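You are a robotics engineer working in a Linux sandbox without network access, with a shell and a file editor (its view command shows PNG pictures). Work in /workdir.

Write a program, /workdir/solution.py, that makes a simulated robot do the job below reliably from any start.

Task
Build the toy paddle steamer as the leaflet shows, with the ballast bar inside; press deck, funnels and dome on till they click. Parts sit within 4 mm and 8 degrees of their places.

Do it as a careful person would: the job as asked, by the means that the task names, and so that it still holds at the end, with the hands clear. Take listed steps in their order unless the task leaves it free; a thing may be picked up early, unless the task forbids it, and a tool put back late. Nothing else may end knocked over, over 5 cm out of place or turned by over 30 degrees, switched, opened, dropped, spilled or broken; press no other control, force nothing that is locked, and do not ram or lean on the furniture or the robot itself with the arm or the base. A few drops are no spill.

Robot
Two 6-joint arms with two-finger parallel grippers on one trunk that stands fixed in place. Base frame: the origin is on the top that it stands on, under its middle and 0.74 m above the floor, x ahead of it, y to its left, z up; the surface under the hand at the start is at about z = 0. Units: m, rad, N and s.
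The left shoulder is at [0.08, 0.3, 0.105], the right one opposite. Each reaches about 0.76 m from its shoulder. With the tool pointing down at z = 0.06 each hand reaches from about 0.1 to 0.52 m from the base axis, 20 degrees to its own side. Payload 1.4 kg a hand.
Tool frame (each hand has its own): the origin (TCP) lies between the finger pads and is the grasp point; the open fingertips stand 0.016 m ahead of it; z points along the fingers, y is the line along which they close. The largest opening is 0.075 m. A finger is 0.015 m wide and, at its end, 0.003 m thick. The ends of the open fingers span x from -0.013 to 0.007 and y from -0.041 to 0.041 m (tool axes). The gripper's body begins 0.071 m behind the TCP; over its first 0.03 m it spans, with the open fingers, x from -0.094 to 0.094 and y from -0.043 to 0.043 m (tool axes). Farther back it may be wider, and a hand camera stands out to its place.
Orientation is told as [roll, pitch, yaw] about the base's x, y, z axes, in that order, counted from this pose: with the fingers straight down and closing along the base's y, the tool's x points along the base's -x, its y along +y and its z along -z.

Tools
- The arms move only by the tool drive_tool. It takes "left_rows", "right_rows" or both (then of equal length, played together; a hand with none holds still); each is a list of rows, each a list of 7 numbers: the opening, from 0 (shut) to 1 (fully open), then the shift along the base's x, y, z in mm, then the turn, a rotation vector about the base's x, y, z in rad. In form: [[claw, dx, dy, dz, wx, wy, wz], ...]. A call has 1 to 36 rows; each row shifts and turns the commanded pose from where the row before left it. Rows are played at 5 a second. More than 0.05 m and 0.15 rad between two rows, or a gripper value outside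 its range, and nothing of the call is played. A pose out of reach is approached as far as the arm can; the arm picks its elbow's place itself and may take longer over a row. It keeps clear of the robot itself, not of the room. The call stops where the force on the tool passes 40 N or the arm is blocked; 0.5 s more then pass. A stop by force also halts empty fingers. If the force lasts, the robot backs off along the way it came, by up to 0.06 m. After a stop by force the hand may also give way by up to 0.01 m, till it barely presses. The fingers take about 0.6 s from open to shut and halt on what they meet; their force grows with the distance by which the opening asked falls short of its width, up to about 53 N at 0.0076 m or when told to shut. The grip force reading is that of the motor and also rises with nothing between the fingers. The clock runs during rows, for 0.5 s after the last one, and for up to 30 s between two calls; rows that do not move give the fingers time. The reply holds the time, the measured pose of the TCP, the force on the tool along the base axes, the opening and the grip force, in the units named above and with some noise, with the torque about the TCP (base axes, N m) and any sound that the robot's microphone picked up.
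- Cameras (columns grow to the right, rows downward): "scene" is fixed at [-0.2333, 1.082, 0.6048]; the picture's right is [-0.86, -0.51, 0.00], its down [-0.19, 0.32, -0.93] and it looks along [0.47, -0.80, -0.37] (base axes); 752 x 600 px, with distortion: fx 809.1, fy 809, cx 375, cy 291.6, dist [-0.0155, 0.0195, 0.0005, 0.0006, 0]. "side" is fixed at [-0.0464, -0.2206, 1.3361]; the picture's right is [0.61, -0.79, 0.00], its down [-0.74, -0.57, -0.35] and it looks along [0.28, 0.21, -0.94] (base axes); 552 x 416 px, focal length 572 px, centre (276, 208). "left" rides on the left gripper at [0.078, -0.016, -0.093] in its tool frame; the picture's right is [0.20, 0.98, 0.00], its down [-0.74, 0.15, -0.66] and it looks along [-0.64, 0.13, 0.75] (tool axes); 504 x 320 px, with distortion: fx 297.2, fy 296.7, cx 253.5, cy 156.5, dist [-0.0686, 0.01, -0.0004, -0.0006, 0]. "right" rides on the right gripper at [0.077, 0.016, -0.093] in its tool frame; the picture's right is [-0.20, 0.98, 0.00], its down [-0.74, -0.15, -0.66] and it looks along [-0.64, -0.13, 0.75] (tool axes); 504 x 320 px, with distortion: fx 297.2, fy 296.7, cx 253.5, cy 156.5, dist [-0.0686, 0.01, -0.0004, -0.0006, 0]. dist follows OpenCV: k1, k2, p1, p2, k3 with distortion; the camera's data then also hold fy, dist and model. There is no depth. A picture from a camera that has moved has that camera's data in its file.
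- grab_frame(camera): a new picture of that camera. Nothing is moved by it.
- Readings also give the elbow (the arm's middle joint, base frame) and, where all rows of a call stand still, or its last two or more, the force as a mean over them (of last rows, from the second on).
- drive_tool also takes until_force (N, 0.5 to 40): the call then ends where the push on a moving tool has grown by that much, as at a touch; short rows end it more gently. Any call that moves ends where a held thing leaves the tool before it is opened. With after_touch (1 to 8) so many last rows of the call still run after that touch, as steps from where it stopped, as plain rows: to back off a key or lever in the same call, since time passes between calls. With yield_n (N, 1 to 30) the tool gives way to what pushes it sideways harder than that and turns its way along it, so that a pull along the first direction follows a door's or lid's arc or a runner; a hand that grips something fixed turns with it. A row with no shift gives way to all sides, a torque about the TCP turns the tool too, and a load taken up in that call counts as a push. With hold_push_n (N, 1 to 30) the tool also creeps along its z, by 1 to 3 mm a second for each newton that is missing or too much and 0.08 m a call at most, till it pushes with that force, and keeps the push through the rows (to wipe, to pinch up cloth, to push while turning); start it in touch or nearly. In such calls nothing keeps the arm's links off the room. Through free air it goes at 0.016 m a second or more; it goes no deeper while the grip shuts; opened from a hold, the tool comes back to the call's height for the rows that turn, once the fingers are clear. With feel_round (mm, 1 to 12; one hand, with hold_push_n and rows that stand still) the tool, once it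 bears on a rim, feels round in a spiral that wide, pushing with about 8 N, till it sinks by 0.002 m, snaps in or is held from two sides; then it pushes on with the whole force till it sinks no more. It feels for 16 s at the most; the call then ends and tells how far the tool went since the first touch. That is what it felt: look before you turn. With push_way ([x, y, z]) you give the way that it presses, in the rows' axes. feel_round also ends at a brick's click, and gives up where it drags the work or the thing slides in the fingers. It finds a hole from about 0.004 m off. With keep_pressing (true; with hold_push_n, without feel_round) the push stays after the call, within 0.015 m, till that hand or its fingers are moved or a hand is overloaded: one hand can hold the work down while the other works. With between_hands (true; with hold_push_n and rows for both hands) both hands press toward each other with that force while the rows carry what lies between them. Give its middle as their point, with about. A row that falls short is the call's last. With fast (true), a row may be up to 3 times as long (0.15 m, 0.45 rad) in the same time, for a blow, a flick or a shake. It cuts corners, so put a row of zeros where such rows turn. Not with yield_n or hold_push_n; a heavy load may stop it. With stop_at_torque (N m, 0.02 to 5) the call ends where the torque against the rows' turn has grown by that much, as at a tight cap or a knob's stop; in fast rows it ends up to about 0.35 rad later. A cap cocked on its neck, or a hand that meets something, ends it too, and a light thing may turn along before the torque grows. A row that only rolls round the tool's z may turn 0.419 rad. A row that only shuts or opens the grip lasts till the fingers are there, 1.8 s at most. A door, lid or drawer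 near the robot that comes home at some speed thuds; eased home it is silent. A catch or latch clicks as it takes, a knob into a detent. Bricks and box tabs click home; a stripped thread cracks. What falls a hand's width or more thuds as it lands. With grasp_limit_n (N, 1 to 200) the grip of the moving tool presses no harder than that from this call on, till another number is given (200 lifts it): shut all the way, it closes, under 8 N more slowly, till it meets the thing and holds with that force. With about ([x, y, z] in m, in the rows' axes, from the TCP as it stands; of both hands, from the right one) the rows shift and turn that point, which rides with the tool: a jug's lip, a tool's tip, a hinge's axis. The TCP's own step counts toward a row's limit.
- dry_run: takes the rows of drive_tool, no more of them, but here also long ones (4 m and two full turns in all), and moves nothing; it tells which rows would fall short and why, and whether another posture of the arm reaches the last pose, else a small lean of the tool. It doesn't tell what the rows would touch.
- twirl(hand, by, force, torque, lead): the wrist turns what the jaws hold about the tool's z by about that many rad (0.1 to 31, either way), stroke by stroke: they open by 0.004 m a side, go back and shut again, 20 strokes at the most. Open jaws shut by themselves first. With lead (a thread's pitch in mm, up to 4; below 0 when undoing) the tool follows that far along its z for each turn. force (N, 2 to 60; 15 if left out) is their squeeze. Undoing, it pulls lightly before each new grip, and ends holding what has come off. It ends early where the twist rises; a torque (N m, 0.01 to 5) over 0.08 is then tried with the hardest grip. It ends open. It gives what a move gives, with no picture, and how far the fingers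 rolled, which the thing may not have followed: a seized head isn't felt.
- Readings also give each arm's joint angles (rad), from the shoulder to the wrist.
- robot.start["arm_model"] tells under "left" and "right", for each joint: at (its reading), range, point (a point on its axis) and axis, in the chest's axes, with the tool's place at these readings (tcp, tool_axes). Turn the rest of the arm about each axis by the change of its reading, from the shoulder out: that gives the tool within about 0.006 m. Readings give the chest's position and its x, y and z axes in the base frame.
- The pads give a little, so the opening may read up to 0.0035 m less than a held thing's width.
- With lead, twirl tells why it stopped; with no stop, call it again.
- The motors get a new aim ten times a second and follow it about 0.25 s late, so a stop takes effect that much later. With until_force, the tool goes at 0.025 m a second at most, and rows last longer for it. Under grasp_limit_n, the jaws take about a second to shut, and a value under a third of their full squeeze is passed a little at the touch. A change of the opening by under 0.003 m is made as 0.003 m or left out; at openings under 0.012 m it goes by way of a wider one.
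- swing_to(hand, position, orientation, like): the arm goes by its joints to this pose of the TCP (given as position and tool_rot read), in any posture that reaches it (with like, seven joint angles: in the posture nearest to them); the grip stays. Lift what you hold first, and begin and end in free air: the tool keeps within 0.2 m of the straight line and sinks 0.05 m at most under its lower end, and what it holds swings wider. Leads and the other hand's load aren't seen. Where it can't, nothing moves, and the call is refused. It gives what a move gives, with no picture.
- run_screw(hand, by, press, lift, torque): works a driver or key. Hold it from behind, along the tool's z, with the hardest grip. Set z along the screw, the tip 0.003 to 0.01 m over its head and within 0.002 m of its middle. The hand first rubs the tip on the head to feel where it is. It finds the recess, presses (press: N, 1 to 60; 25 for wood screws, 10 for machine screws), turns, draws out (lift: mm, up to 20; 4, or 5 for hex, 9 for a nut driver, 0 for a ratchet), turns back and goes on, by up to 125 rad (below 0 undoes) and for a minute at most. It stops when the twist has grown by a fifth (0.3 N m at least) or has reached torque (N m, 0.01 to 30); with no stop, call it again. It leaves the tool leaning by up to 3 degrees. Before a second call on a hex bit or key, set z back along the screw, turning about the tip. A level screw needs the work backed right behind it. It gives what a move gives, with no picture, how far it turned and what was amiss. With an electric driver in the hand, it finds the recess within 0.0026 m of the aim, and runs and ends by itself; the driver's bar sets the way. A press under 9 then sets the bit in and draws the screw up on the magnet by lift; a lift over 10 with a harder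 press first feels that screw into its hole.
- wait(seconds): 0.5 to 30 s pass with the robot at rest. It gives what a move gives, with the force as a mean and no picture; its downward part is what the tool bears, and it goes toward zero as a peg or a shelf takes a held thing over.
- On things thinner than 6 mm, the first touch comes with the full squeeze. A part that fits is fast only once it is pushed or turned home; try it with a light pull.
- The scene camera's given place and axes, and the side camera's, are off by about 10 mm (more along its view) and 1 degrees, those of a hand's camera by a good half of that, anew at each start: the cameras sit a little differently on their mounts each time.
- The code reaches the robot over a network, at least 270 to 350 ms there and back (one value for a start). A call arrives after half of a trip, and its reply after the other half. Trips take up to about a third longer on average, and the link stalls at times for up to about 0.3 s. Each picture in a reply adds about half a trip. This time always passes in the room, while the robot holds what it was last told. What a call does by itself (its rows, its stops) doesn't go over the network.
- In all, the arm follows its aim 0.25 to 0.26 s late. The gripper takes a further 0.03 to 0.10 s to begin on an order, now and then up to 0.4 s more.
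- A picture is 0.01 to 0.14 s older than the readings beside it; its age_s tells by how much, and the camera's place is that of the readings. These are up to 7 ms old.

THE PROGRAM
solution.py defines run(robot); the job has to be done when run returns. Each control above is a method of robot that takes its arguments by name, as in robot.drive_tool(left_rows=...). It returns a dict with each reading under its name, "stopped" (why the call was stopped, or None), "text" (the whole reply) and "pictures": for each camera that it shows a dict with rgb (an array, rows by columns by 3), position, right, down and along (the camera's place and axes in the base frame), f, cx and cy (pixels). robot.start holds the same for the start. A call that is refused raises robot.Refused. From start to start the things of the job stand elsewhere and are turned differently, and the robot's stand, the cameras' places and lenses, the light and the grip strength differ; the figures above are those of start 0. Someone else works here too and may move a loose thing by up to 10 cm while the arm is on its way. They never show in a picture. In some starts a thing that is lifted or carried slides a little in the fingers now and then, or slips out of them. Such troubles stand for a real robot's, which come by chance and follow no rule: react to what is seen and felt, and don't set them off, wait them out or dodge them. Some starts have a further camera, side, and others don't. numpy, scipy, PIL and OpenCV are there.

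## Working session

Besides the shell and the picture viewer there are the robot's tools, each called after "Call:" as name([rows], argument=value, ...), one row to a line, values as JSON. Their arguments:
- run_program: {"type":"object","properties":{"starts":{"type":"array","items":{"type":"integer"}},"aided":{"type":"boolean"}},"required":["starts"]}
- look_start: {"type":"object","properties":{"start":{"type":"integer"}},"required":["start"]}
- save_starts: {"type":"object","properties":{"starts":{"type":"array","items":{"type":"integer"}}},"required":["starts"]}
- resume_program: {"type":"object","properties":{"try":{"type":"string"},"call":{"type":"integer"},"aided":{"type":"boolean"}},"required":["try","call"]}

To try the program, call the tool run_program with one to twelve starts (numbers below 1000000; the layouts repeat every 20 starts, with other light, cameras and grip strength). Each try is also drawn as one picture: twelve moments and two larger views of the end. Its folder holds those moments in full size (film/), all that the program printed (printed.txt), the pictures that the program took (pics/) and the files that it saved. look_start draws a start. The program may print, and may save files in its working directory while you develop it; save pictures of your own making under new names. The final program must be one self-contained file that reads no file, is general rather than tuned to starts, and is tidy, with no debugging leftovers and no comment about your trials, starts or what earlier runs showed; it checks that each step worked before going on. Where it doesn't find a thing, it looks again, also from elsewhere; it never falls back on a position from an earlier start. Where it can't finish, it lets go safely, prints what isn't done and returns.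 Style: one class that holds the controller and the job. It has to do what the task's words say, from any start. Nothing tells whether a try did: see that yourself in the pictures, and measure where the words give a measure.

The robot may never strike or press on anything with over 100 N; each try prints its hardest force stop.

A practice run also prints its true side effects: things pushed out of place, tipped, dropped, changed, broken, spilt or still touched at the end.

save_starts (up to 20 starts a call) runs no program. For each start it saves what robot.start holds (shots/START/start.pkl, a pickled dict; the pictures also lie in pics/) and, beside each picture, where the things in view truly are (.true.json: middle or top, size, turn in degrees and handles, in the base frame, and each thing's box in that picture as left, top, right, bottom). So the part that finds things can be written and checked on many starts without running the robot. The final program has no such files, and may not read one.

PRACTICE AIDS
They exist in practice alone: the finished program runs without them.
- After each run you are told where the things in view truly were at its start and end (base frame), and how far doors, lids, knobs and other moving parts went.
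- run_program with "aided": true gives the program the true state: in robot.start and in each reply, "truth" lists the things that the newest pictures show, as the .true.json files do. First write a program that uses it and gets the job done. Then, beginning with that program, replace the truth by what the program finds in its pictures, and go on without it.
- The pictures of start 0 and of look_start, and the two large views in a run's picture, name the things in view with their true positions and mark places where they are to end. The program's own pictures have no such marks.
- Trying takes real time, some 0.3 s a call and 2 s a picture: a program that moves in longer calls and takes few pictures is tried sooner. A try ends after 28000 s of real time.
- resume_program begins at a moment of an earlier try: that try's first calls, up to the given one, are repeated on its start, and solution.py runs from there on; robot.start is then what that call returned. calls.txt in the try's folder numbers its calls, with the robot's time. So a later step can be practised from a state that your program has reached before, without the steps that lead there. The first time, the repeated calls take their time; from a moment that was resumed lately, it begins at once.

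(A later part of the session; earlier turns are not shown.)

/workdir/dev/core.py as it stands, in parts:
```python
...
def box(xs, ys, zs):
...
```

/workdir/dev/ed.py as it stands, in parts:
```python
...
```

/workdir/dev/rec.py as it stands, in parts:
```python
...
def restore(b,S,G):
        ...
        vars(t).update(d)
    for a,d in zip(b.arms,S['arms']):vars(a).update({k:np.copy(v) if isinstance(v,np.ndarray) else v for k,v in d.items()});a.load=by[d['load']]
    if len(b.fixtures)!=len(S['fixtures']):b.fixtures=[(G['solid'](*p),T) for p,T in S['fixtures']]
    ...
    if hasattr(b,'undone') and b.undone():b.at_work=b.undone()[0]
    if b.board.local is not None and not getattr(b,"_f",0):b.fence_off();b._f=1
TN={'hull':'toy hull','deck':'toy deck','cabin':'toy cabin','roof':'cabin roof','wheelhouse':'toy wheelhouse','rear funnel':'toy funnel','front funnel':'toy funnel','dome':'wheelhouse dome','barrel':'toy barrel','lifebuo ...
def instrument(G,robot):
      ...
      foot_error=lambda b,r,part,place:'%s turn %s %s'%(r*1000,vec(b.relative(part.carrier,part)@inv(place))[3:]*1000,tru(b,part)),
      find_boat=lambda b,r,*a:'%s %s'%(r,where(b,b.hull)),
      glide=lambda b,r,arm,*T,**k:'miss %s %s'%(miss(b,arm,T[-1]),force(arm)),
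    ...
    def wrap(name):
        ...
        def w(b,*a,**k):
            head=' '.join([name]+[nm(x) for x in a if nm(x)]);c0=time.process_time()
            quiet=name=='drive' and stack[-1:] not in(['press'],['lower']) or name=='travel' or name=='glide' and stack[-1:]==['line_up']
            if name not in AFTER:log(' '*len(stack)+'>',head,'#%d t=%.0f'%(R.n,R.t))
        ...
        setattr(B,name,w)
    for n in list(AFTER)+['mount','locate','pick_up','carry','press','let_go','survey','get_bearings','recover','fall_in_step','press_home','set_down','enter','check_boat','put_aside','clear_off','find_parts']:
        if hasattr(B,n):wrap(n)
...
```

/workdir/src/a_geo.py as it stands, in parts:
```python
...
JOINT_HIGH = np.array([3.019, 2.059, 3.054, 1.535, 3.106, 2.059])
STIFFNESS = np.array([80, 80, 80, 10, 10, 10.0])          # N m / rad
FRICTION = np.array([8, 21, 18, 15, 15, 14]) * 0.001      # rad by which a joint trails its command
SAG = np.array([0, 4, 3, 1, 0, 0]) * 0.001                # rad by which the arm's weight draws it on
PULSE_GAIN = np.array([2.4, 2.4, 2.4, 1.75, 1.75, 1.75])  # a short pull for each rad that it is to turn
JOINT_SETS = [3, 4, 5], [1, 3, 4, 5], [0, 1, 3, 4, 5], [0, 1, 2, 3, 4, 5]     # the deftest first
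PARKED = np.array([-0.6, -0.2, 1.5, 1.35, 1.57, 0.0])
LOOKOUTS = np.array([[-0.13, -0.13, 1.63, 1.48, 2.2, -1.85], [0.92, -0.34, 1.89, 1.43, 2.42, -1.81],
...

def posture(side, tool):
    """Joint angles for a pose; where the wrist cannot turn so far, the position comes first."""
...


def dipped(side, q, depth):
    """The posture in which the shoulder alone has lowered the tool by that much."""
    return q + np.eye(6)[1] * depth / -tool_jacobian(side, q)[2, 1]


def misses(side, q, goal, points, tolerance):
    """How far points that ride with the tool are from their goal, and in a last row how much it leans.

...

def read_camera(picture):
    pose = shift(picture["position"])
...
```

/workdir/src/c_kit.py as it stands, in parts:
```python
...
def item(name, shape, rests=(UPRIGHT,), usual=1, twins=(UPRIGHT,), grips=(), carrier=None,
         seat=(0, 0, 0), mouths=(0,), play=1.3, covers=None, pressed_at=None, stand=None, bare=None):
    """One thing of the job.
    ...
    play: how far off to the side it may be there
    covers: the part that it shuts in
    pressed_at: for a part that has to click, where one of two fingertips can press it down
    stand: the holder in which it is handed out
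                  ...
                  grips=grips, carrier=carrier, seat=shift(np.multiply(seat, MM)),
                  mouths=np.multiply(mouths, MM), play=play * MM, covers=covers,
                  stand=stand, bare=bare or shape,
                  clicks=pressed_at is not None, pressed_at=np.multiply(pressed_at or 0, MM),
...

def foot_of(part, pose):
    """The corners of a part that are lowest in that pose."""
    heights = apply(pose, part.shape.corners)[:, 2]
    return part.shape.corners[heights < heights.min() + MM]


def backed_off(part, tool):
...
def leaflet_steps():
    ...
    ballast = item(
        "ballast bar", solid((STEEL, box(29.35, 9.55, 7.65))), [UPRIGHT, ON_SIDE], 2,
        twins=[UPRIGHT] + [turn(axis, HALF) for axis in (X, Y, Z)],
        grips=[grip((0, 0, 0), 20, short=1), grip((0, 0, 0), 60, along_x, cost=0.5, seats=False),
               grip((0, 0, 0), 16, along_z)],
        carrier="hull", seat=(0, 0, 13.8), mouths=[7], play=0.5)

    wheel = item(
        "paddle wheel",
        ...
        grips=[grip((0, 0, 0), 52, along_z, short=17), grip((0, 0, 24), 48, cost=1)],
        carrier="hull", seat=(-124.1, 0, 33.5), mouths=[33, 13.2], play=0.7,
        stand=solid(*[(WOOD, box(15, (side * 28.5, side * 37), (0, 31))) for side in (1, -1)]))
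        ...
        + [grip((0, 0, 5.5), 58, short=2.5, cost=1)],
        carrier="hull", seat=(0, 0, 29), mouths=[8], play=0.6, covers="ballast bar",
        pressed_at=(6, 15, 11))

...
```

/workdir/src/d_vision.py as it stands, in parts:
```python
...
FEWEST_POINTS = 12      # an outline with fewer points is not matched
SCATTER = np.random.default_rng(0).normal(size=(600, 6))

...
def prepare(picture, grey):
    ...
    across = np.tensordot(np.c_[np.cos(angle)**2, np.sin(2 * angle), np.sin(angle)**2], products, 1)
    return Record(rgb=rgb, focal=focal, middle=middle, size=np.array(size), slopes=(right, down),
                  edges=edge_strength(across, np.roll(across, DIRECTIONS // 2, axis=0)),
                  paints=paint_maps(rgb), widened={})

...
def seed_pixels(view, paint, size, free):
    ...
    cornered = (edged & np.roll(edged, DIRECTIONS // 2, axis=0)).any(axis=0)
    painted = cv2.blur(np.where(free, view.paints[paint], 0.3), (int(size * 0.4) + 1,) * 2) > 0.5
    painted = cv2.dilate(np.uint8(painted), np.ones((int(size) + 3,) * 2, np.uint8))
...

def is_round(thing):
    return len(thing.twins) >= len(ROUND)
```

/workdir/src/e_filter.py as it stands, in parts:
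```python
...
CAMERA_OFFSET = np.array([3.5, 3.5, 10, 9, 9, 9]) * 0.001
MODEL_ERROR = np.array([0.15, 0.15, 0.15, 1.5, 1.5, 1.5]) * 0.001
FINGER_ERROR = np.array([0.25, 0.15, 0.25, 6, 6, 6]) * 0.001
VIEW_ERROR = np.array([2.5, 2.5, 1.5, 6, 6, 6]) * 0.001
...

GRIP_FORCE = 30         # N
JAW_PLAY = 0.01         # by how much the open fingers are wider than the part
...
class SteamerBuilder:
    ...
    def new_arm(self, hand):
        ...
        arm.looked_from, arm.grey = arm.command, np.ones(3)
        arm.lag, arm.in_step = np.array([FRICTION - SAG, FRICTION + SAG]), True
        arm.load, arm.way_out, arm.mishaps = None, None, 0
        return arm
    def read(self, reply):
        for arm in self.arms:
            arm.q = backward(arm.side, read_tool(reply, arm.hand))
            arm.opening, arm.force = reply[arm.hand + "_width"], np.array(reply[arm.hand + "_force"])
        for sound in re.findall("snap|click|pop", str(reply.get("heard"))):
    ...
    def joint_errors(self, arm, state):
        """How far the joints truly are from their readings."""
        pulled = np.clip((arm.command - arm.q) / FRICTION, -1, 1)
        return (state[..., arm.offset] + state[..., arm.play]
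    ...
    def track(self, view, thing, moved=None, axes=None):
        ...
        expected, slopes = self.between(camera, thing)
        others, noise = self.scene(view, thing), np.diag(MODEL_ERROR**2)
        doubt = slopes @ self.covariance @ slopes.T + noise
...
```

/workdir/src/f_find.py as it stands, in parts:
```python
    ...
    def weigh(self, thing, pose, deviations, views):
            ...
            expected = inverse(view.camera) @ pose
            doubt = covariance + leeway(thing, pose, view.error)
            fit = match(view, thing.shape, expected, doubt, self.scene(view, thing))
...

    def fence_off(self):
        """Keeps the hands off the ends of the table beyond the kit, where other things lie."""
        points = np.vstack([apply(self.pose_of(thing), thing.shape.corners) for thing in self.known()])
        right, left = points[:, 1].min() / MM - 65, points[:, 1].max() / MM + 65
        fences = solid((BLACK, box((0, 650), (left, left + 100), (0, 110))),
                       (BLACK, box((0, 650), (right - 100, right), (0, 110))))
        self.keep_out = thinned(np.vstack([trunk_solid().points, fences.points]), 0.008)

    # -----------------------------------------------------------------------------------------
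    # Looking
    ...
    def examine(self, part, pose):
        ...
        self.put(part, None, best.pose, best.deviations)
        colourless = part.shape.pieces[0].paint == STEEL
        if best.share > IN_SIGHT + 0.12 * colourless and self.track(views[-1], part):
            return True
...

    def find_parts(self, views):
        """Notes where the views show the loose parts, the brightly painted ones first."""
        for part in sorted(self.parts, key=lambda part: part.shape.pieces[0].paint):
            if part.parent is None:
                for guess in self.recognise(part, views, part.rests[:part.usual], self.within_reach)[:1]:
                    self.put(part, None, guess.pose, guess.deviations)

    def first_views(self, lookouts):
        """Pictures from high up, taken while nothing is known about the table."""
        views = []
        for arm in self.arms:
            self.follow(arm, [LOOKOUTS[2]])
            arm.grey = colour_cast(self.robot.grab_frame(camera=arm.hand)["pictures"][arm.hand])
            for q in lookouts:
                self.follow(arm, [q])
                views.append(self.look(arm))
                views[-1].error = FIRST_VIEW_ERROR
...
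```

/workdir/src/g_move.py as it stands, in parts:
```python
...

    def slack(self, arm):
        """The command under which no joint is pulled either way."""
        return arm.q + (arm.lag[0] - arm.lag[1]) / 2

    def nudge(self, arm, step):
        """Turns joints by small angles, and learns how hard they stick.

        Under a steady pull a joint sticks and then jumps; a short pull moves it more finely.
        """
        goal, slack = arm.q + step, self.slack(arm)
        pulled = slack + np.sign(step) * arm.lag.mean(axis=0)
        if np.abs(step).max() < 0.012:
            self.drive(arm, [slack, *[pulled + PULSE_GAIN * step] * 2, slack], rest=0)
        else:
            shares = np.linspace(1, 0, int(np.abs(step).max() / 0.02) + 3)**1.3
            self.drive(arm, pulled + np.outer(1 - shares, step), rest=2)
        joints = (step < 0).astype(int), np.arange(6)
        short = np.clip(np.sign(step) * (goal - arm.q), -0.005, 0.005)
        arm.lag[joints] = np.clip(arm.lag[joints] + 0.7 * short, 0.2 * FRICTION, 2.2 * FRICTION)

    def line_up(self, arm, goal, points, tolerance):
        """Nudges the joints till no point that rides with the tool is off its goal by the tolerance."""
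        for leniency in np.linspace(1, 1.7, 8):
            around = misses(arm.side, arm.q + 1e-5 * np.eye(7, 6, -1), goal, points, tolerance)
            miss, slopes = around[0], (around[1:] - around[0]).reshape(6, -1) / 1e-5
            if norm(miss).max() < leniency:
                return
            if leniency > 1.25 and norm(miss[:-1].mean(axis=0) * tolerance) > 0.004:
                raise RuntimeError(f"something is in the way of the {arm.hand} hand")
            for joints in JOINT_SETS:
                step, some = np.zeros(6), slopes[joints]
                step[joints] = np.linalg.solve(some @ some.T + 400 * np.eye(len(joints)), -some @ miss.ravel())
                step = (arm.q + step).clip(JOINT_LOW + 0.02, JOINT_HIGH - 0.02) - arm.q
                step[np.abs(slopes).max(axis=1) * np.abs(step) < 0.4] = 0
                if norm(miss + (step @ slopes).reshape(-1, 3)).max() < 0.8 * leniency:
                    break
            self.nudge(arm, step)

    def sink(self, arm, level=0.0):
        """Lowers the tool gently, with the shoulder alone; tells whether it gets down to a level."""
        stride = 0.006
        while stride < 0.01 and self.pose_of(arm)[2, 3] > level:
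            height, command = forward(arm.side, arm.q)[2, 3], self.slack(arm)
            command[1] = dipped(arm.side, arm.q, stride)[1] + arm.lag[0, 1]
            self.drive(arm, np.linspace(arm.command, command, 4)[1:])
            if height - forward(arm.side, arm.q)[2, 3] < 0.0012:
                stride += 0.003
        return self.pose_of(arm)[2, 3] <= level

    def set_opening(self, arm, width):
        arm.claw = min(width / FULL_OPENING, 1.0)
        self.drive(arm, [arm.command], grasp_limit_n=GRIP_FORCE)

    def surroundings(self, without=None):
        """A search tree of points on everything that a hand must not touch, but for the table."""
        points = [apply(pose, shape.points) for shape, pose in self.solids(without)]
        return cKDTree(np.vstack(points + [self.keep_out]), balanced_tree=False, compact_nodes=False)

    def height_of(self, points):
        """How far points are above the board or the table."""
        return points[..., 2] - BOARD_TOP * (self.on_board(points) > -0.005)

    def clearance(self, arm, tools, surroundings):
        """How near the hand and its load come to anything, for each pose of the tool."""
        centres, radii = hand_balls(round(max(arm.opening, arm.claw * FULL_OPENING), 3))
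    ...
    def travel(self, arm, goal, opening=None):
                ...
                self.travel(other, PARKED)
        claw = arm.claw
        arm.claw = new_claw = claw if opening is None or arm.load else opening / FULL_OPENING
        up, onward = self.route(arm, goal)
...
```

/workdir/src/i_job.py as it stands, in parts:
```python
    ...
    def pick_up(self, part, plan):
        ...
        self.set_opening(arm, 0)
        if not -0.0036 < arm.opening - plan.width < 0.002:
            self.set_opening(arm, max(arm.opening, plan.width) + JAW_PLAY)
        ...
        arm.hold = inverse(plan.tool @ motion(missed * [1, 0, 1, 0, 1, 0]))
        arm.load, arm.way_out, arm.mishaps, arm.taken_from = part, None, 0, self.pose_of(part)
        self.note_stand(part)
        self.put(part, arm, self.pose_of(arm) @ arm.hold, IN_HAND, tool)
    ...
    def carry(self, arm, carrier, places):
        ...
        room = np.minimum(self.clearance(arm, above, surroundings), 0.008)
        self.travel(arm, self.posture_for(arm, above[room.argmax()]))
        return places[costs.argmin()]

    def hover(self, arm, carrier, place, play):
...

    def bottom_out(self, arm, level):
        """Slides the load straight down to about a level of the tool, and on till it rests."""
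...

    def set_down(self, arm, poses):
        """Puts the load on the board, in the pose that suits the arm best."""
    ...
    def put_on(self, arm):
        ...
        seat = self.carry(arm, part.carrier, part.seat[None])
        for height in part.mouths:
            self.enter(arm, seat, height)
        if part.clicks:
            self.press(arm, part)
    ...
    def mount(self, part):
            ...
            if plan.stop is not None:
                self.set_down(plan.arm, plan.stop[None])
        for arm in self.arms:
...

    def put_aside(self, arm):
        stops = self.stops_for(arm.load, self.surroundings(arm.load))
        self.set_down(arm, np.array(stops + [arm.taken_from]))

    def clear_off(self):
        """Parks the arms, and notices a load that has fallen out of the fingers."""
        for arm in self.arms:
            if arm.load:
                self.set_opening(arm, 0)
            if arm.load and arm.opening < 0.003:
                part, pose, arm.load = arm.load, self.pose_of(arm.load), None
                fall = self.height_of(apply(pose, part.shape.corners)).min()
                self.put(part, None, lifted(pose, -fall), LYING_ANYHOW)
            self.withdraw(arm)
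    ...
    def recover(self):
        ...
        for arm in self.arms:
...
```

```bash
cd /workdir/dev; cp -r ../src /workdir/dev/src_018; cat > e1.py <<'EOF'
from ed import *
sub('src/a_geo.py','''STIFFNESS = np.array([80, 80, 80, 10, 10, 10.0])          # N m / rad
FRICTION = np.array([8, 21, 18, 15, 15, 14]) * 0.001      # rad by which a joint trails its command
SAG = np.array([0, 4, 3, 1, 0, 0]) * 0.001                # rad by which the arm's weight draws it on
PULSE_GAIN = np.array([2.4, 2.4, 2.4, 1.75, 1.75, 1.75])  # a short pull for each rad that it is to turn
''','''STIFFNESS = np.array([80, 80, 80, 10, 10, 10.0])              # N m / rad
FRICTION = np.array([7.5, 1, 16.5, 13.3, 11.6, 13]) * 0.001   # rad by which a joint trails its command
DRAG = np.array([0, 4.6, 0.3, 0.3, 0.6, 0])                   # friction from the arm's weight, as N on the tool
SAG = np.array([0, 0.85, 0.55, 0.1, 0.1, 0])                  # weight that is not made up for, as N on the tool
PULSE_GAIN = np.array([1.6, 0.9, 0.9, 1.75, 1.75, 1.75])      # a short pull for each rad that it is to turn
''')
sub('src/a_geo.py','''def posture(side, tool):''','''def friction(side, q):
    return FRICTION + np.abs(push_lead(side, q, DRAG))


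def posture(side, tool):''')
sub('src/a_geo.py','''def read_camera(picture):''','''def read_joints(reply, hand):
    """The joint angles; they and the tool's turn are told coarsely, its position finely."""
    side, tool = SIDES[hand], read_tool(reply, hand)
    q = 0.3 * backward(side, tool) + 0.7 * np.delete(reply[hand + "_joint angles"], 2)
    return q + np.linalg.pinv(tool_jacobian(side, q)) @ (tool - forward(side, q))[:3, 3]


def read_camera(picture):''')
sub('src/a_geo.py','''def misses(side, q, goal, points, tolerance):''','''def wrist_step(side, q, offset):
    """The turns of the wrist's joints that shift the tool sideways and keep its heading."""
    tools = forward(side, q + 1e-5 * np.eye(7, 6, -1))
    slopes = np.vstack([tool_jacobian(side, q)[:2], vector_of(tools[1:] @ inverse(tools[0]))[:, 5] / 1e-5])
    return np.r_[0, 0, 0, np.linalg.lstsq(slopes[:, 3:], [*offset[:2], 0], rcond=0.02)[0]]


def misses(side, q, goal, points, tolerance):''')
sub('src/e_filter.py','''        arm.lag, arm.in_step = np.array([FRICTION - SAG, FRICTION + SAG]), True
''','''        arm.sticking, arm.in_step = np.zeros((2, 6)), True
''')
sub('src/e_filter.py','''            arm.q = backward(arm.side, read_tool(reply, arm.hand))
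''','''            arm.q = read_joints(reply, arm.hand)
            arm.friction = friction(arm.side, arm.q)
''')
sub('src/e_filter.py','(arm.command - arm.q) / FRICTION','(arm.command - arm.q) / arm.friction')
sub('src/e_filter.py','GRIP_FORCE = 30 ','GRIP_FORCE = 50 ')
sub('src/e_filter.py','MODEL_ERROR = np.array([0.15, 0.15, 0.15, 1.5, 1.5, 1.5]) * 0.001\n','')
sub('src/d_vision.py','''SCATTER = np.random''','''MODEL_ERROR = np.array([0.15, 0.15, 0.15, 1.5, 1.5, 1.5]) * 0.001     # of a matched pose, in m and rad
GLINT_ERROR = np.array([0.3, 0.3, 2, 30, 30, 10]) * 0.001             # more of it for steel, z away from the eye
SCATTER = np.random''')
sub('src/d_vision.py','''def is_round(thing):''','''def match_error(thing, pose):
    """The covariance that is left of even the best match, for a pose in the camera's frame."""
    glint = leeway(thing, pose, GLINT_ERROR, swing(-DOWN, unit(pose[:3, 3])))
    return np.diag(MODEL_ERROR**2) + is_steel(thing) * glint


def is_steel(thing):
    return thing.shape.pieces[0].paint == STEEL


def is_round(thing):''')
sub('src/d_vision.py','return len(thing.twins) >= len(ROUND)','return len(getattr(thing, "twins", ())) >= len(ROUND)')
sub('src/d_vision.py','''    return Record(rgb=rgb, focal=focal, middle=middle, size=np.array(size), slopes=(right, down),
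                  edges=edge_strength(across, np.roll(across, DIRECTIONS // 2, axis=0)),
                  paints=paint_maps(rgb), widened={})''','''    return Record(focal=focal, middle=middle, size=np.array(size), slopes=(right, down),
                  edges=np.float16(edge_strength(across, np.roll(across, DIRECTIONS // 2, axis=0))),
                  paints=np.float16(paint_maps(rgb)), widened={})''')
sub('src/d_vision.py','cv2.blur(np.where(free, view.paints[paint], 0.3), ','cv2.blur(np.float32(np.where(free, view.paints[paint], 0.3)), ')
sub('src/e_filter.py','others, noise = self.scene(view, thing), np.diag(MODEL_ERROR**2)','others, noise = self.scene(view, thing), match_error(thing, expected)')
sub('src/f_find.py','doubt = covariance + leeway(thing, pose, view.error)','doubt = covariance + leeway(thing, pose, view.error) + match_error(thing, expected)')
sub('src/f_find.py','''        colourless = part.shape.pieces[0].paint == STEEL
        if best.share > IN_SIGHT + 0.12 * colourless and''','''        if best.share > IN_SIGHT + 0.12 * is_steel(part) and''')
fn('src/g_move.py','follow','''
    def lead(self, arm, q, ways):
        """How far joints are to be commanded ahead to turn those ways (1 or -1); with 0 they are slack."""
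        weight = SAG + (arm.load.weight if arm.load else 0)
        return ways * (friction(arm.side, q) + np.where(ways > 0, *arm.sticking)) - push_lead(arm.side, q, weight)

    def slack(self, arm):
        """The command under which no joint is pulled either way."""
        return arm.q + self.lead(arm, arm.q, 0)

    def follow(self, arm, postures, **options):
        """Moves through postures, commanding each joint ahead by as much as friction holds it back."""
        at, ways, commands = arm.q, np.clip((arm.command - self.slack(arm)) / arm.friction, -1, 1), []
        for q in postures:
            moving = np.abs(q - at) > 0.0006
            ways, at = np.where(moving, np.sign(q - at), ways), np.where(moving, q, at)
            commands.append(at + self.lead(arm, at, ways))
        self.drive(arm, commands, **options)
''')
sub('src/g_move.py','''    def slack(self, arm):
        """The command under which no joint is pulled either way."""
        return arm.q + (arm.lag[0] - arm.lag[1]) / 2

''','')
fn('src/g_move.py','nudge','''
    def nudge(self, arm, step):
        """Turns joints by small angles, and learns how hard they stick.

        Under a steady pull a joint sticks and then jumps; a short pull moves it more finely.
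        """
        goal, slack = arm.q + step, self.slack(arm)
        pulled = arm.q + self.lead(arm, arm.q, np.sign(step))
        if np.abs(step).max() < 0.012:
            self.drive(arm, [slack, *[pulled + PULSE_GAIN * step] * 2, slack], rest=0)
        else:
            shares = np.linspace(1, 0, int(np.abs(step).max() / 0.02) + 3)**1.3
            self.drive(arm, pulled + np.outer(1 - shares, step), rest=2)
        joints = (step < 0).astype(int), np.arange(6)
        short = np.clip(np.sign(step) * (goal - arm.q), -0.005, 0.008)
        arm.sticking[joints] = np.clip(arm.sticking[joints] + 0.6 * short, -0.6 * arm.friction, 0.02)
''')
fn('src/g_move.py','line_up','''
    def line_up(self, arm, goal, points, tolerance):
        """Nudges the joints till no point that rides with the tool is off its goal by the tolerance."""
        for leniency in np.linspace(1, 1.7, 8):
            around = misses(arm.side, arm.q + 1e-5 * np.eye(7, 6, -1), goal, points, tolerance)
            miss, slopes = around[0], (around[1:] - around[0]).reshape(6, -1) / 1e-5
            if norm(miss).max() < leniency:
                return
            for joints in JOINT_SETS:
                step, some = np.zeros(6), slopes[joints]
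                step[joints] = np.linalg.solve(some @ some.T + 400 * np.eye(len(joints)), -some @ miss.ravel())
                step = (arm.q + step).clip(JOINT_LOW + 0.02, JOINT_HIGH - 0.02) - arm.q
                step[np.abs(slopes).max(axis=1) * np.abs(step) < 0.4] = 0
                if norm(miss + (step @ slopes).reshape(-1, 3)).max() < 0.8 * leniency:
                    break
            self.nudge(arm, step)
        if norm(misses(arm.side, arm.q, goal, points, 1)[:-1].mean(axis=0)) > 0.006:
            arm.sticking[:] = 0
            raise RuntimeError(f"something is in the way of the {arm.hand} hand")
''')
fn('src/g_move.py','sink','''
    def sink(self, arm, level=0.0):
        """Lowers the tool gently, with the shoulder alone; tells whether it gets down to a level."""
        stride = 0.005
        while stride < 0.009 and self.pose_of(arm)[2, 3] > level:
            height = forward(arm.side, arm.q)[2, 3]
            command = dipped(arm.side, arm.q, stride) + self.lead(arm, arm.q, SHOULDER)
            self.drive(arm, np.linspace(arm.command, command, 4)[1:])
            if height - forward(arm.side, arm.q)[2, 3] < 0.0012:
                stride += 0.003
        return self.pose_of(arm)[2, 3] <= level

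    def shuffle(self, arm, way, bias):
        """Walks the load one way in short hops with the soft wrist, which lets a wall stop it.

        After each hop it is set down with a wiggle.  All the while it is drawn aside by `bias`.
        """
        start = arm.q
        for distance in np.array([1.5, 3, 5, 7, 10]) * MM:
            goal = np.r_[arm.q[:3], start[3:]] + wrist_step(arm.side, start, distance * way + bias)
            goal = dipped(arm.side, goal, (forward(arm.side, goal) - forward(arm.side, arm.q))[2, 3].clip(-MM, MM))
            ways = np.r_[0, 0, 0, np.sign(goal - arm.q)[3:]]
            hop = goal + self.lead(arm, goal, ways - 0.5 * SHOULDER)
            down = dipped(arm.side, goal, 0.004) + self.lead(arm, goal, ways * [1, 1, 1, 1, 1, 0] + SHOULDER)
            self.drive(arm, [hop, hop, down - WIGGLE, down - WIGGLE, down + WIGGLE, down + WIGGLE, down], rest=0)
''')
sub('src/a_geo.py','JOINT_SETS = ','''SHOULDER, WIGGLE = np.eye(6)[1], 0.025 * np.eye(6)[5]
JOINT_SETS = ''')
sub('src/a_geo.py','return q + np.eye(6)[1] * depth','return q + SHOULDER * depth')
sub('src/g_move.py','''        claw = arm.claw
        arm.claw = new_claw''','''        arm.sticking /= 2
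        claw = arm.claw
        arm.claw = new_claw''')
# kit
sub('src/c_kit.py','''         seat=(0, 0, 0), mouths=(0,), play=1.3, covers=None, pressed_at=None, stand=None, bare=None):''','''         seat=(0, 0, 0), mouths=(0,), play=1.3, slant=None, weight=0.1, covers=None, pressed_at=None,
         stand=None, bare=None):''')
sub('src/c_kit.py','''    covers: the part that it shuts in
''','''    slant: for a part that goes into a pocket corner first, its slopes along x and y on the way in
    weight: in N
    covers: the part that it shuts in
''')
sub('src/c_kit.py','''play=play * MM, covers=covers,
                  stand=stand, bare=bare or shape,''','''play=play * MM, slant=slant, weight=weight,
                  covers=covers, stand=stand, bare=bare or shape,''')
fn('src/c_kit.py','foot_of','''
def foot_of(part, pose):
    """The corners of a part that are lowest in that pose, with a slight slant left out of account."""
    heights = part.shape.corners @ pose[2, :3].round()
    return part.shape.corners[heights < heights.min() + MM]
''')
sub('src/c_kit.py','box(29.35, 9.55, 7.65)','box(29.1, 9.1, 7.95)')
sub('src/c_kit.py','''        grips=[grip((0, 0, 0), 20, short=1), grip((0, 0, 0), 60, along_x, cost=0.5, seats=False),
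               grip((0, 0, 0), 16, along_z)],
        carrier="hull", seat=(0, 0, 13.8), mouths=[7], play=0.5)''','''        grips=[grip((0, 0, 0), 20, short=1), grip((0, 0, 0), 60, along_x, cost=0.5, seats=False),
               grip((0, 0, 0), 16, along_z, seats=False)]
        + [grip((x, 0, 0), width, closing, short=1, cost=2, seats=False)
           for x in (-13, 13) for width, closing in [(20, UPRIGHT), (16, along_z)]],
        carrier="hull", seat=(0, 0, 13.8), mouths=[7.5], slant=(0.05, 0.15), weight=1.5)''')
sub('src/c_kit.py','mouths=[33, 13.2], play=0.7,','mouths=[33, 13.2], play=1.5,')
sub('src/c_kit.py','''mouths=[8], play=0.6, covers="ballast bar",
        pressed_at''','''mouths=[9], slant=(0.022, 0.095), weight=0.5,
        covers="ballast bar", pressed_at''')
# finding
fn('src/f_find.py','fence_off','''
    def fence_off(self):
        """Keeps the hands off the ends of the table beyond the kit, where other things lie."""
        points = np.vstack([apply(self.pose_of(thing), thing.shape.corners) for thing in self.known()])
        bank = np.vstack([box((0, 650), (65, 200), (0,)), box((0, 650), (125, 200), (80,))])
        banks = solid(*[(BLACK, (bank + [0, (side * points[:, 1]).max() / MM, 0]) * [1, side, 1])
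                        for side in (1, -1)])
        self.keep_out = thinned(np.vstack([trunk_solid().points, banks.points]), 0.008)
''')
fn('src/f_find.py','find_parts','''
    def find_parts(self, views):
        """Notes where the views show the loose parts, the brightly painted ones first.

        A part whose place is known is only moved on clearly better evidence.
        """
        for part in sorted(self.parts, key=lambda part: part.shape.pieces[0].paint):
            if part.parent is not None:
                continue
            for guess in self.recognise(part, views, part.rests[:part.usual], self.within_reach)[:1]:
                if part.local is not None:
                    old = self.weigh(part, self.pose_of(part), LYING_FLAT, views)
                    if guess.share < IN_SIGHT + 0.1 or guess.evidence < old.evidence + 10:
                        continue
                self.put(part, None, guess.pose, guess.deviations)
''')
# job
sub('src/i_job.py','''        arm.load, arm.way_out, arm.mishaps, arm.taken_from = part, None, 0, self.pose_of(part)
''','''        arm.load, arm.way_out, arm.taken_from = part, None, self.pose_of(part)
        arm.chances = 2 if plan.stop is None else 1
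''')
sub('src/i_job.py','''            arm.mishaps += 1
            if arm.load and (arm.mishaps > 1 or arm.load''','''            arm.chances -= 1
            if arm.load and (arm.chances < 1 or arm.load''')
sub('src/e_filter.py','arm.load, arm.way_out, arm.mishaps = None, None, 0','arm.load, arm.way_out, arm.chances = None, None, 0')
sub('src/i_job.py','if not -0.0036 < arm.opening','if not -0.004 < arm.opening')
fn('src/i_job.py','hover','''
    def hover(self, arm, place, play):
        """Lines the load up by sight just above a place on its carrier.

        Only the shoulder is left to move for the last millimetres, which keeps the aim.
        """
        part, tolerance = arm.load, np.array([0.1 * MM + 0.35 * play] * 2 + [HOVER / 2])
        for leniency in (1.2, 1.3, 1.5, 1.8, 2.2, np.inf):
            self.look(arm)
            if part.seen is False or gap(part, arm.hold, arm.carried_as) > 0.006:
                raise RuntimeError(f"the {part.name} has shifted in the fingers")
            if not (part.carrier.seen or self.hull.seen):
                raise RuntimeError("the boat is not where it was")
            goal = dipped(arm.side, self.posture_for(arm, self.tool_for(arm, place)), -HOVER)
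            points = apply(self.relative(arm, part), foot_of(part, place))
            if norm(misses(arm.side, arm.q, goal, points, tolerance)).max() < leniency:
                return
            self.line_up(arm, goal, points, tolerance)
''')
sub('src/i_job.py','''    def hover(self, arm, place, play):''','''    def tool_for(self, arm, place):
        """Where the tool has to be for its load to be at a place on its carrier."""
        return self.pose_of(arm.load.carrier) @ place @ self.relative(arm.load, arm)

    def hover(self, arm, place, play):''')
sub('src/i_job.py','''        self.travel(arm, self.posture_for(arm, above[room.argmax()]))
''','''        self.travel(arm, self.posture_for(arm, above[room.argmax()]))
        arm.carried_as = arm.hold
''')
fn('src/i_job.py','enter','''
    def bottom_out(self, arm, seat, depth):
        """Slides the load down a fit of that depth till it rests; tells whether it is seen in its seat."""
        part, level = arm.load, self.tool_for(arm, seat)[2, 3]
        left = self.pose_of(arm)[2, 3] - level
        if left > 0.008:
            self.glide(arm, lifted(self.pose_of(arm), 0.003 - left), stride=0.0025)
        self.sink(arm, level)
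        self.unsettle(self.hull, TOUCHED)
        self.look(arm)
        return self.foot_error(part, seat)[2] < max(0.003 + 0.002 * part.clicks, 0.4 * depth)

    def enter(self, arm, seat, height):
        """Taps the load on a mouth above its seat, here and there, till it goes in.

        Each tap that fails rules out the spots around it.  It also shows by how much the camera
        misjudges the height, and so the distance along its line of sight.
        """
        part, mouth = arm.load, lifted(seat, height)
        spots = part.play * np.mgrid[-5:5.1:0.25, -5:5.1:0.25, 0:1].reshape(3, -1).T
        open_yet, aim, biases = np.ones(len(spots)), np.zeros(3), [np.zeros(3)] * 2
        for _ in range(MOST_TAPS):
            self.hover(arm, shift(aim) @ mouth, part.play)
            above, hold = arm.q, arm.hold
            entered = self.sink(arm, self.tool_for(arm, mouth)[2, 3] - min(0.45 * height, 0.004))
            self.unsettle(self.hull, TOUCHED)
            self.look(arm)
            if entered and gap(part, arm.hold, hold) < 0.002:
                if height > part.mouths[-1] or self.bottom_out(arm, seat, height):
                    return
            error = self.foot_error(part, mouth)
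            sight = mouth[:3, 3] - self.relative(part.carrier, arm.camera)[:3, 3]
            biases.append(sight / min(sight[2], -0.05) * np.clip(error[2], -0.003, 0.003) * [1, 1, 0])
            open_yet *= 1 - 0.85 * np.exp(-(norm((spots - error)[:, :2]) / part.play)**2)
            aim = spots[np.argmax(open_yet / (1 + (norm(spots - np.mean(biases, axis=0)) / MM)**2)**2)]
            self.line_up(arm, above, PAD[None], 0.002)
        raise RuntimeError(f"the {part.name} does not go into its place")

    def ways_in(self, arm, seat):
        """For each corner of a pocket, the best first: the two ways to it, and the load's slanted pose."""
        part, mouth = arm.load, lifted(seat, arm.load.mouths[0])
        middle, options = apply(mouth, foot_of(part, mouth)).mean(axis=0), []
        for signs in np.array(list(product((1, -1), repeat=2))):
            along, across = signs * part.slant
            place = (shift(middle + [*-0.003 * signs, 0.003]) @ turn(Y, along) @ turn(X, -across)
                     @ shift(-middle) @ mouth)
            ways = (self.pose_of(part.carrier)[:3, :2] * signs).T
            q = self.readings_for(arm, lifted(self.tool_for(arm, place), HOVER))
            digging = sum(max(-tool_jacobian(arm.side, q)[2] @ wrist_step(arm.side, q, way), 0) for way in ways)
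            options.append((digging + 3 * ramp(joint_room(q), 0.08, -0.05), ways, place))
        return [option[1:] for option in sorted(options, key=lambda option: option[0])]

    def edge_in(self, arm, seat):
        """Dips a corner of the load into a pocket, walks it against two walls and lowers the rest."""
        for (along, across), place in self.ways_in(arm, seat):
            self.hover(arm, place, 0.002)
            above = arm.q
            self.sink(arm)
            self.shuffle(arm, along, 0)
            self.shuffle(arm, across, 0.002 * along)
            self.glide(arm, shift(0.004 * (along + across)) @ self.tool_for(arm, seat), stride=0.004)
            if self.bottom_out(arm, seat, arm.load.mouths[0]):
                return
            self.glide(arm, lifted(self.pose_of(arm), self.tool_at(arm, above)[2, 3] - self.pose_of(arm)[2, 3]))
        raise RuntimeError(f"the {arm.load.name} does not go into its place")
''')
s=open('../src/i_job.py').read()
i=s.index('    def bottom_out(self, arm, level):');j=s.index('    def set_down(');open('../src/i_job.py','w').write(s[:i]+s[j:])
fn('src/i_job.py','set_down','''
    def set_down(self, arm, pose):
        """Lowers the load onto the board, at a pose that it has been carried to, and lets go."""
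        self.look(arm)
        self.glide(arm, lifted(pose @ self.relative(arm.load, arm), 0.005), stride=0.004)
        self.sink(arm)
        self.let_go(arm)
''')
sub('src/i_job.py','self.set_down(plan.arm, plan.stop[None])','self.set_down(plan.arm, self.carry(plan.arm, None, plan.stop[None]))')
sub('src/i_job.py','''        for height in part.mouths:
            self.enter(arm, seat, height)
''','''        if part.slant:
            self.edge_in(arm, seat)
        else:
            for height in part.mouths:
                self.enter(arm, seat, height)
''')
fn('src/i_job.py','put_aside','''
    def put_aside(self, arm):
        """Puts the load down at a free spot: squarely if the hand can manage that, else as it hangs."""
        stops = np.array(self.stops_for(arm.load, self.surroundings(arm.load)) + [arm.taken_from])
        try:
            pose = self.carry(arm, None, stops)
        except RuntimeError:
            hanging = (shift(stops[::4, None, :3, 3]) @ ROUND[::3] @ FINGERS_DOWN @ arm.hold).reshape(-1, 4, 4)
            lowest = apply(hanging, arm.load.shape.corners)[..., 2].min(axis=1)
            lowest = np.minimum(lowest, point_of(hanging @ inverse(arm.hold), TIP)[:, 2] - 0.002)
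            pose = self.carry(arm, None, lifted(hanging, BOARD_TOP - lowest))
        self.set_down(arm, pose)
''')
sub('dev/rec.py',"'set_down','enter',","'set_down','enter','edge_in',")
sub('dev/rec.py',"      find_boat=","      shuffle=lambda b,r,arm,way,*a:'way %s off %s %s'%(way,b.off_seat(arm.load)[0]*1000,force(arm)),\n      find_boat=")
sub('dev/rec.py',"not in(['press'],['lower'])","not in(['press'],['shuffle'])")
sub('dev/rec.py',"a.load=by[d['load']]","a.load=by[d['load']];a.friction=G['friction'](a.side,a.q)")
EOF
python e1.py; sh mk.sh; python -c "import core"; grep -n "rgb\b" ../src/[e-z]*.py; for s in 1 12 16 3 7; do echo == $s; grep "> mount\|> carry" ../runs/018_start$s/log.txt | head -9 | tr '\n' ';' | sed 's/ t=[0-9]*//g;s/ *> //g'; echo; done
```

```text
== 1
mount ballast bar #54;carry left hull #70;mount ballast bar #118;carry left hull #130;mount paddle wheel #154;carry left hull #168;mount deck #209;carry left hull #225;mount deck #418;
== 12
mount ballast bar #54;carry left hull #69;mount ballast bar #101;carry left hull #101;mount paddle wheel #126;carry left hull #140;mount deck #183;mount deck #209;carry left hull #229;
== 16
mount ballast bar #54;carry left hull #98;mount ballast bar #330;carry left hull #330;carry left #563;mount ballast bar #575;carry left hull #588;mount paddle wheel #704;carry left hull #748;
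== 3
mount ballast bar #54;carry left #67;mount ballast bar #84;carry left hull #84;carry left #145;mount ballast bar #160;carry left #174;mount ballast bar #191;carry left hull #191;
== 7
mount ballast bar #54;mount ballast bar #71;mount ballast bar #114;mount ballast bar #131;mount ballast bar #149;mount ballast bar #192;mount ballast bar #209;mount ballast bar #227;mount ballast bar #270;
```

```bash
cd /workdir/dev; cat > e2.py <<'EOF'
from ed import *
fn('src/g_move.py','glide','''
    def glide(self, arm, tool, stride=0.006, bias=(0, 0, 0)):
        """Moves the tool to a pose in a straight line; all the while it is drawn aside by `bias`."""
        poses = shift(bias) @ straight(self.pose_of(arm), tool, stride)
        self.follow(arm, [self.posture_for(arm, pose) for pose in poses])
''')
fn('src/i_job.py','edge_in','''
    def edge_in(self, arm, seat):
        """Dips a corner of the load into a pocket, walks it against two walls and lowers the rest."""
        part = arm.load
        for (along, across), place in self.ways_in(arm, seat):
            self.hover(arm, place, 0.002)
            above = self.pose_of(arm)[2, 3]
            self.sink(arm)
            self.shuffle(arm, along, 0)
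            self.shuffle(arm, across, 0.002 * along)
            felt = shift(self.foot_error(part, seat) * [1, 1, 0]) @ seat
            self.glide(arm, self.tool_for(arm, felt), stride=0.004, bias=0.003 * (along + across))
            if self.bottom_out(arm, seat, part.mouths[0]):
                return
            self.glide(arm, lifted(self.pose_of(arm), above - self.pose_of(arm)[2, 3]), stride=0.003)
        raise RuntimeError(f"the {part.name} does not go into its place")
''')
EOF
python e2.py; cat > tail_e.py <<'EOF'


def run(robot):
    import sys, pickle
    sys.path.insert(0, '/workdir/dev')
    import rec
    b, go = rec.resumed(globals(), robot, *rec.which(robot))
    def test(b):
        arm = [a for a in b.arms if a.load][0]; part = arm.load; res = []
        for k, bias in enumerate([(0, 0), (1.5, -1), (-1.5, 1)]):
            seat = shift([*np.multiply(bias, MM), 0]) @ b.carry(arm, part.carrier, part.seat[None]); n0 = b.robot.n
            try: b.edge_in(arm, seat); res.append(b.robot.n - n0)
            except RuntimeError as e: res.append(str(e))
            if k < 2: b.glide(arm, lifted(b.pose_of(arm), 0.012 + part.mouths[0]), stride=0.003)
        print(part.name, res)
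        if part.clicks: b.press(arm, part)
        b.let_go(arm); b.inspect(part, arm)
    go(test)
EOF
cat >> rec.py <<'EOF'
def which(robot):
    """the earlier try and snapshot that this resumed start comes from"""
    import glob
    for f in sorted(glob.glob('/workdir/runs/*/calls.pkl'),reverse=True)[:60]:
        for c in pickle.load(open(f,'rb')):
            if 'left_position' in c[3] and all(np.allclose(c[3][k],robot.start[k],atol=2e-4) for k in('left_position','right_position')):
                s=[s for s in glob.glob(f.replace('calls.pkl','snap/*_%d.pkl'%c[0])) if 'look_' not in s]
                if s:return f.split('/')[3],os.path.basename(s[0])[:-4]
EOF
sh mk.sh dev/tail_e.py
```

```text
(no output)
```

Call:
resume_program(try="018_start12", call=69, aided=true)

```text
start 12: the program crashed; ended at 225 s after 0 calls; force stops 0; side effects: steamer ballast is still touched; picture: runs/019_start12/film.png
truly, at the start (base frame, m): ballast bar middle [0.235, 0.349, 0.017], turned -70.0 degrees; paddle wheel middle [0.22, 0.229, 0.036], turned -90.0 degrees; toy cabin middle [0.315, 0.3, 0.023], turned -90.0 degrees; cabin roof middle [0.415, -0.17, 0.03], turned -90.0 degrees; toy wheelhouse middle [0.274, -0.306, 0.028], turned -87.0 degrees; toy lifebuoy middle [0.15, -0.223, 0.01], turned 148.0 degrees; toy barrel middle [0.232, -0.031, 0.022], turned -92.0 degrees; toy mast middle [0.225, -0.16, 0.049], turned -90.0 degrees; toy deck middle [0.474, 0.333, 0.039], turned -41.0 degrees; toy funnel middle [0.387, 0.051, 0.02], turned -40.0 degrees; toy funnel middle [0.282, -0.243, 0.02], turned 55.0 degrees; wheelhouse dome middle [0.166, -0.297, 0.018], turned 75.0 degrees; grey work board middle [0.315, 0.03, 0.02], turned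 -90.0 degrees; yellow t-shirt middle [0.274, 0.564, 0.032], its own corners (two of the hem, then the upper outer ends) [[0.185, 0.556, 0.002], [0.259, 0.569, 0.001], [0.318, 0.466, 0.001], [0.215, 0.64, 0.001]], the middle of its top edge [0.361, 0.541, 0.002], 22% lying open; paddle steamer leaflet middle [0.565, 0.03, 0.133], turned -90.0 degrees; toy hull middle [0.295, 0.031, 0.037], turned -90.0 degrees
truly, at the end (base frame, m): ballast bar middle [0.236, 0.349, 0.041], turned -70.0 degrees; paddle wheel middle [0.22, 0.229, 0.036], turned -90.0 degrees; toy cabin middle [0.315, 0.3, 0.023], turned -90.0 degrees; cabin roof middle [0.415, -0.17, 0.03], turned -90.0 degrees; toy wheelhouse middle [0.274, -0.306, 0.028], turned -87.0 degrees; toy lifebuoy middle [0.15, -0.223, 0.01], turned 148.0 degrees; toy barrel middle [0.232, -0.031, 0.022], turned -92.0 degrees; toy mast middle [0.225, -0.16, 0.049], turned -90.0 degrees; toy deck middle [0.474, 0.333, 0.039], turned -41.0 degrees; toy funnel middle [0.389, 0.053, 0.02], turned 47.0 degrees; toy funnel middle [0.28, -0.241, 0.02], turned 126.0 degrees; wheelhouse dome middle [0.166, -0.297, 0.018], turned 75.0 degrees; yellow t-shirt middle [0.274, 0.564, 0.032], its own corners (two of the hem, then the upper outer ends) [[0.185, 0.556, 0.002], [0.259, 0.569, 0.001], [0.318, 0.466, 0.001], [0.215, 0.64, 0.001]], the middle of its top edge [0.361, 0.541, 0.002], 22% lying open; grey work board middle [0.315, 0.03, 0.02], turned -90.0 degrees; toy hull middle [0.295, 0.031, 0.037], turned -90.0 degrees
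Traceback (most recent call last):
  File "solution.py", line 2070, in run
    b, go = rec.resumed(globals(), robot, *rec.which(robot))
            ~~~~~~~~~~~^^^^^^^^^^^^^^^^^^^^^^^^^^^^^^^^^^^^^
TypeError: Value after * must be an iterable, not NoneType
```

Call:
resume_program(try="018_start1", call=225, aided=true)

```text
start 1: the program ran to its end; ended at 687 s after 101 calls; force stops 0; side effects: none; picture: runs/020_start1/film.png
truly, at the start (base frame, m): ballast bar middle [0.411, 0.377, 0.017], turned 155.0 degrees; paddle wheel middle [0.22, 0.329, 0.036], turned -90.0 degrees; toy cabin middle [0.189, 0.443, 0.023], turned 118.0 degrees; cabin roof middle [0.415, -0.07, 0.03], turned -90.0 degrees; toy wheelhouse middle [0.284, -0.193, 0.028], turned 83.0 degrees; toy lifebuoy middle [0.152, -0.229, 0.01], turned 20.0 degrees; toy barrel middle [0.342, -0.203, 0.022], turned 156.0 degrees; toy mast middle [0.225, -0.06, 0.049], turned -90.0 degrees; toy deck middle [0.454, 0.451, 0.04], turned 175.0 degrees; toy funnel middle [0.397, 0.026, 0.02], turned 37.0 degrees; toy funnel middle [0.437, 0.145, 0.02], turned -95.0 degrees; wheelhouse dome middle [0.461, -0.237, 0.016], turned 97.0 degrees; grey work board middle [0.315, 0.13, 0.02], turned -90.0 degrees; toy hull middle [0.295, 0.131, 0.037], turned -90.0 degrees; paddle steamer leaflet middle [0.573, 0.107, 0.133], turned -90.0 degrees; yellow t-shirt middle [0.274, 0.664, 0.032], its own corners (two of the hem, then the upper outer ends) [[0.185, 0.656, 0.002], [0.259, 0.669, 0.001], [0.318, 0.566, 0.001], [0.215, 0.74, 0.001]], the middle of its top edge [0.361, 0.641, 0.002], 22% lying open
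truly, at the end (base frame, m): ballast bar middle [0.307, 0.144, 0.023], turned 89.0 degrees; paddle wheel middle [0.311, 0.267, 0.043], turned 89.0 degrees; toy cabin middle [0.189, 0.443, 0.023], turned 118.0 degrees; cabin roof middle [0.415, -0.07, 0.03], turned -90.0 degrees; toy wheelhouse middle [0.284, -0.193, 0.028], turned 83.0 degrees; toy lifebuoy middle [0.152, -0.229, 0.01], turned 20.0 degrees; toy barrel middle [0.342, -0.203, 0.022], turned 156.0 degrees; toy mast middle [0.225, -0.06, 0.049], turned -90.0 degrees; toy deck middle [0.307, 0.144, 0.068], turned -91.0 degrees; toy funnel middle [0.396, 0.029, 0.02], turned 111.0 degrees; toy funnel middle [0.44, 0.144, 0.02], turned -24.0 degrees; wheelhouse dome middle [0.462, -0.237, 0.016], turned 96.0 degrees; toy hull middle [0.307, 0.138, 0.037], turned -91.0 degrees; grey work board middle [0.315, 0.13, 0.02], turned -90.0 degrees; paddle steamer leaflet middle [0.573, 0.107, 0.133], turned -90.0 degrees
deck [25, 'the deck has shifted in the fingers', 35]
calls 326 real 531 cpu 12 sim 686.8 MB 205
```

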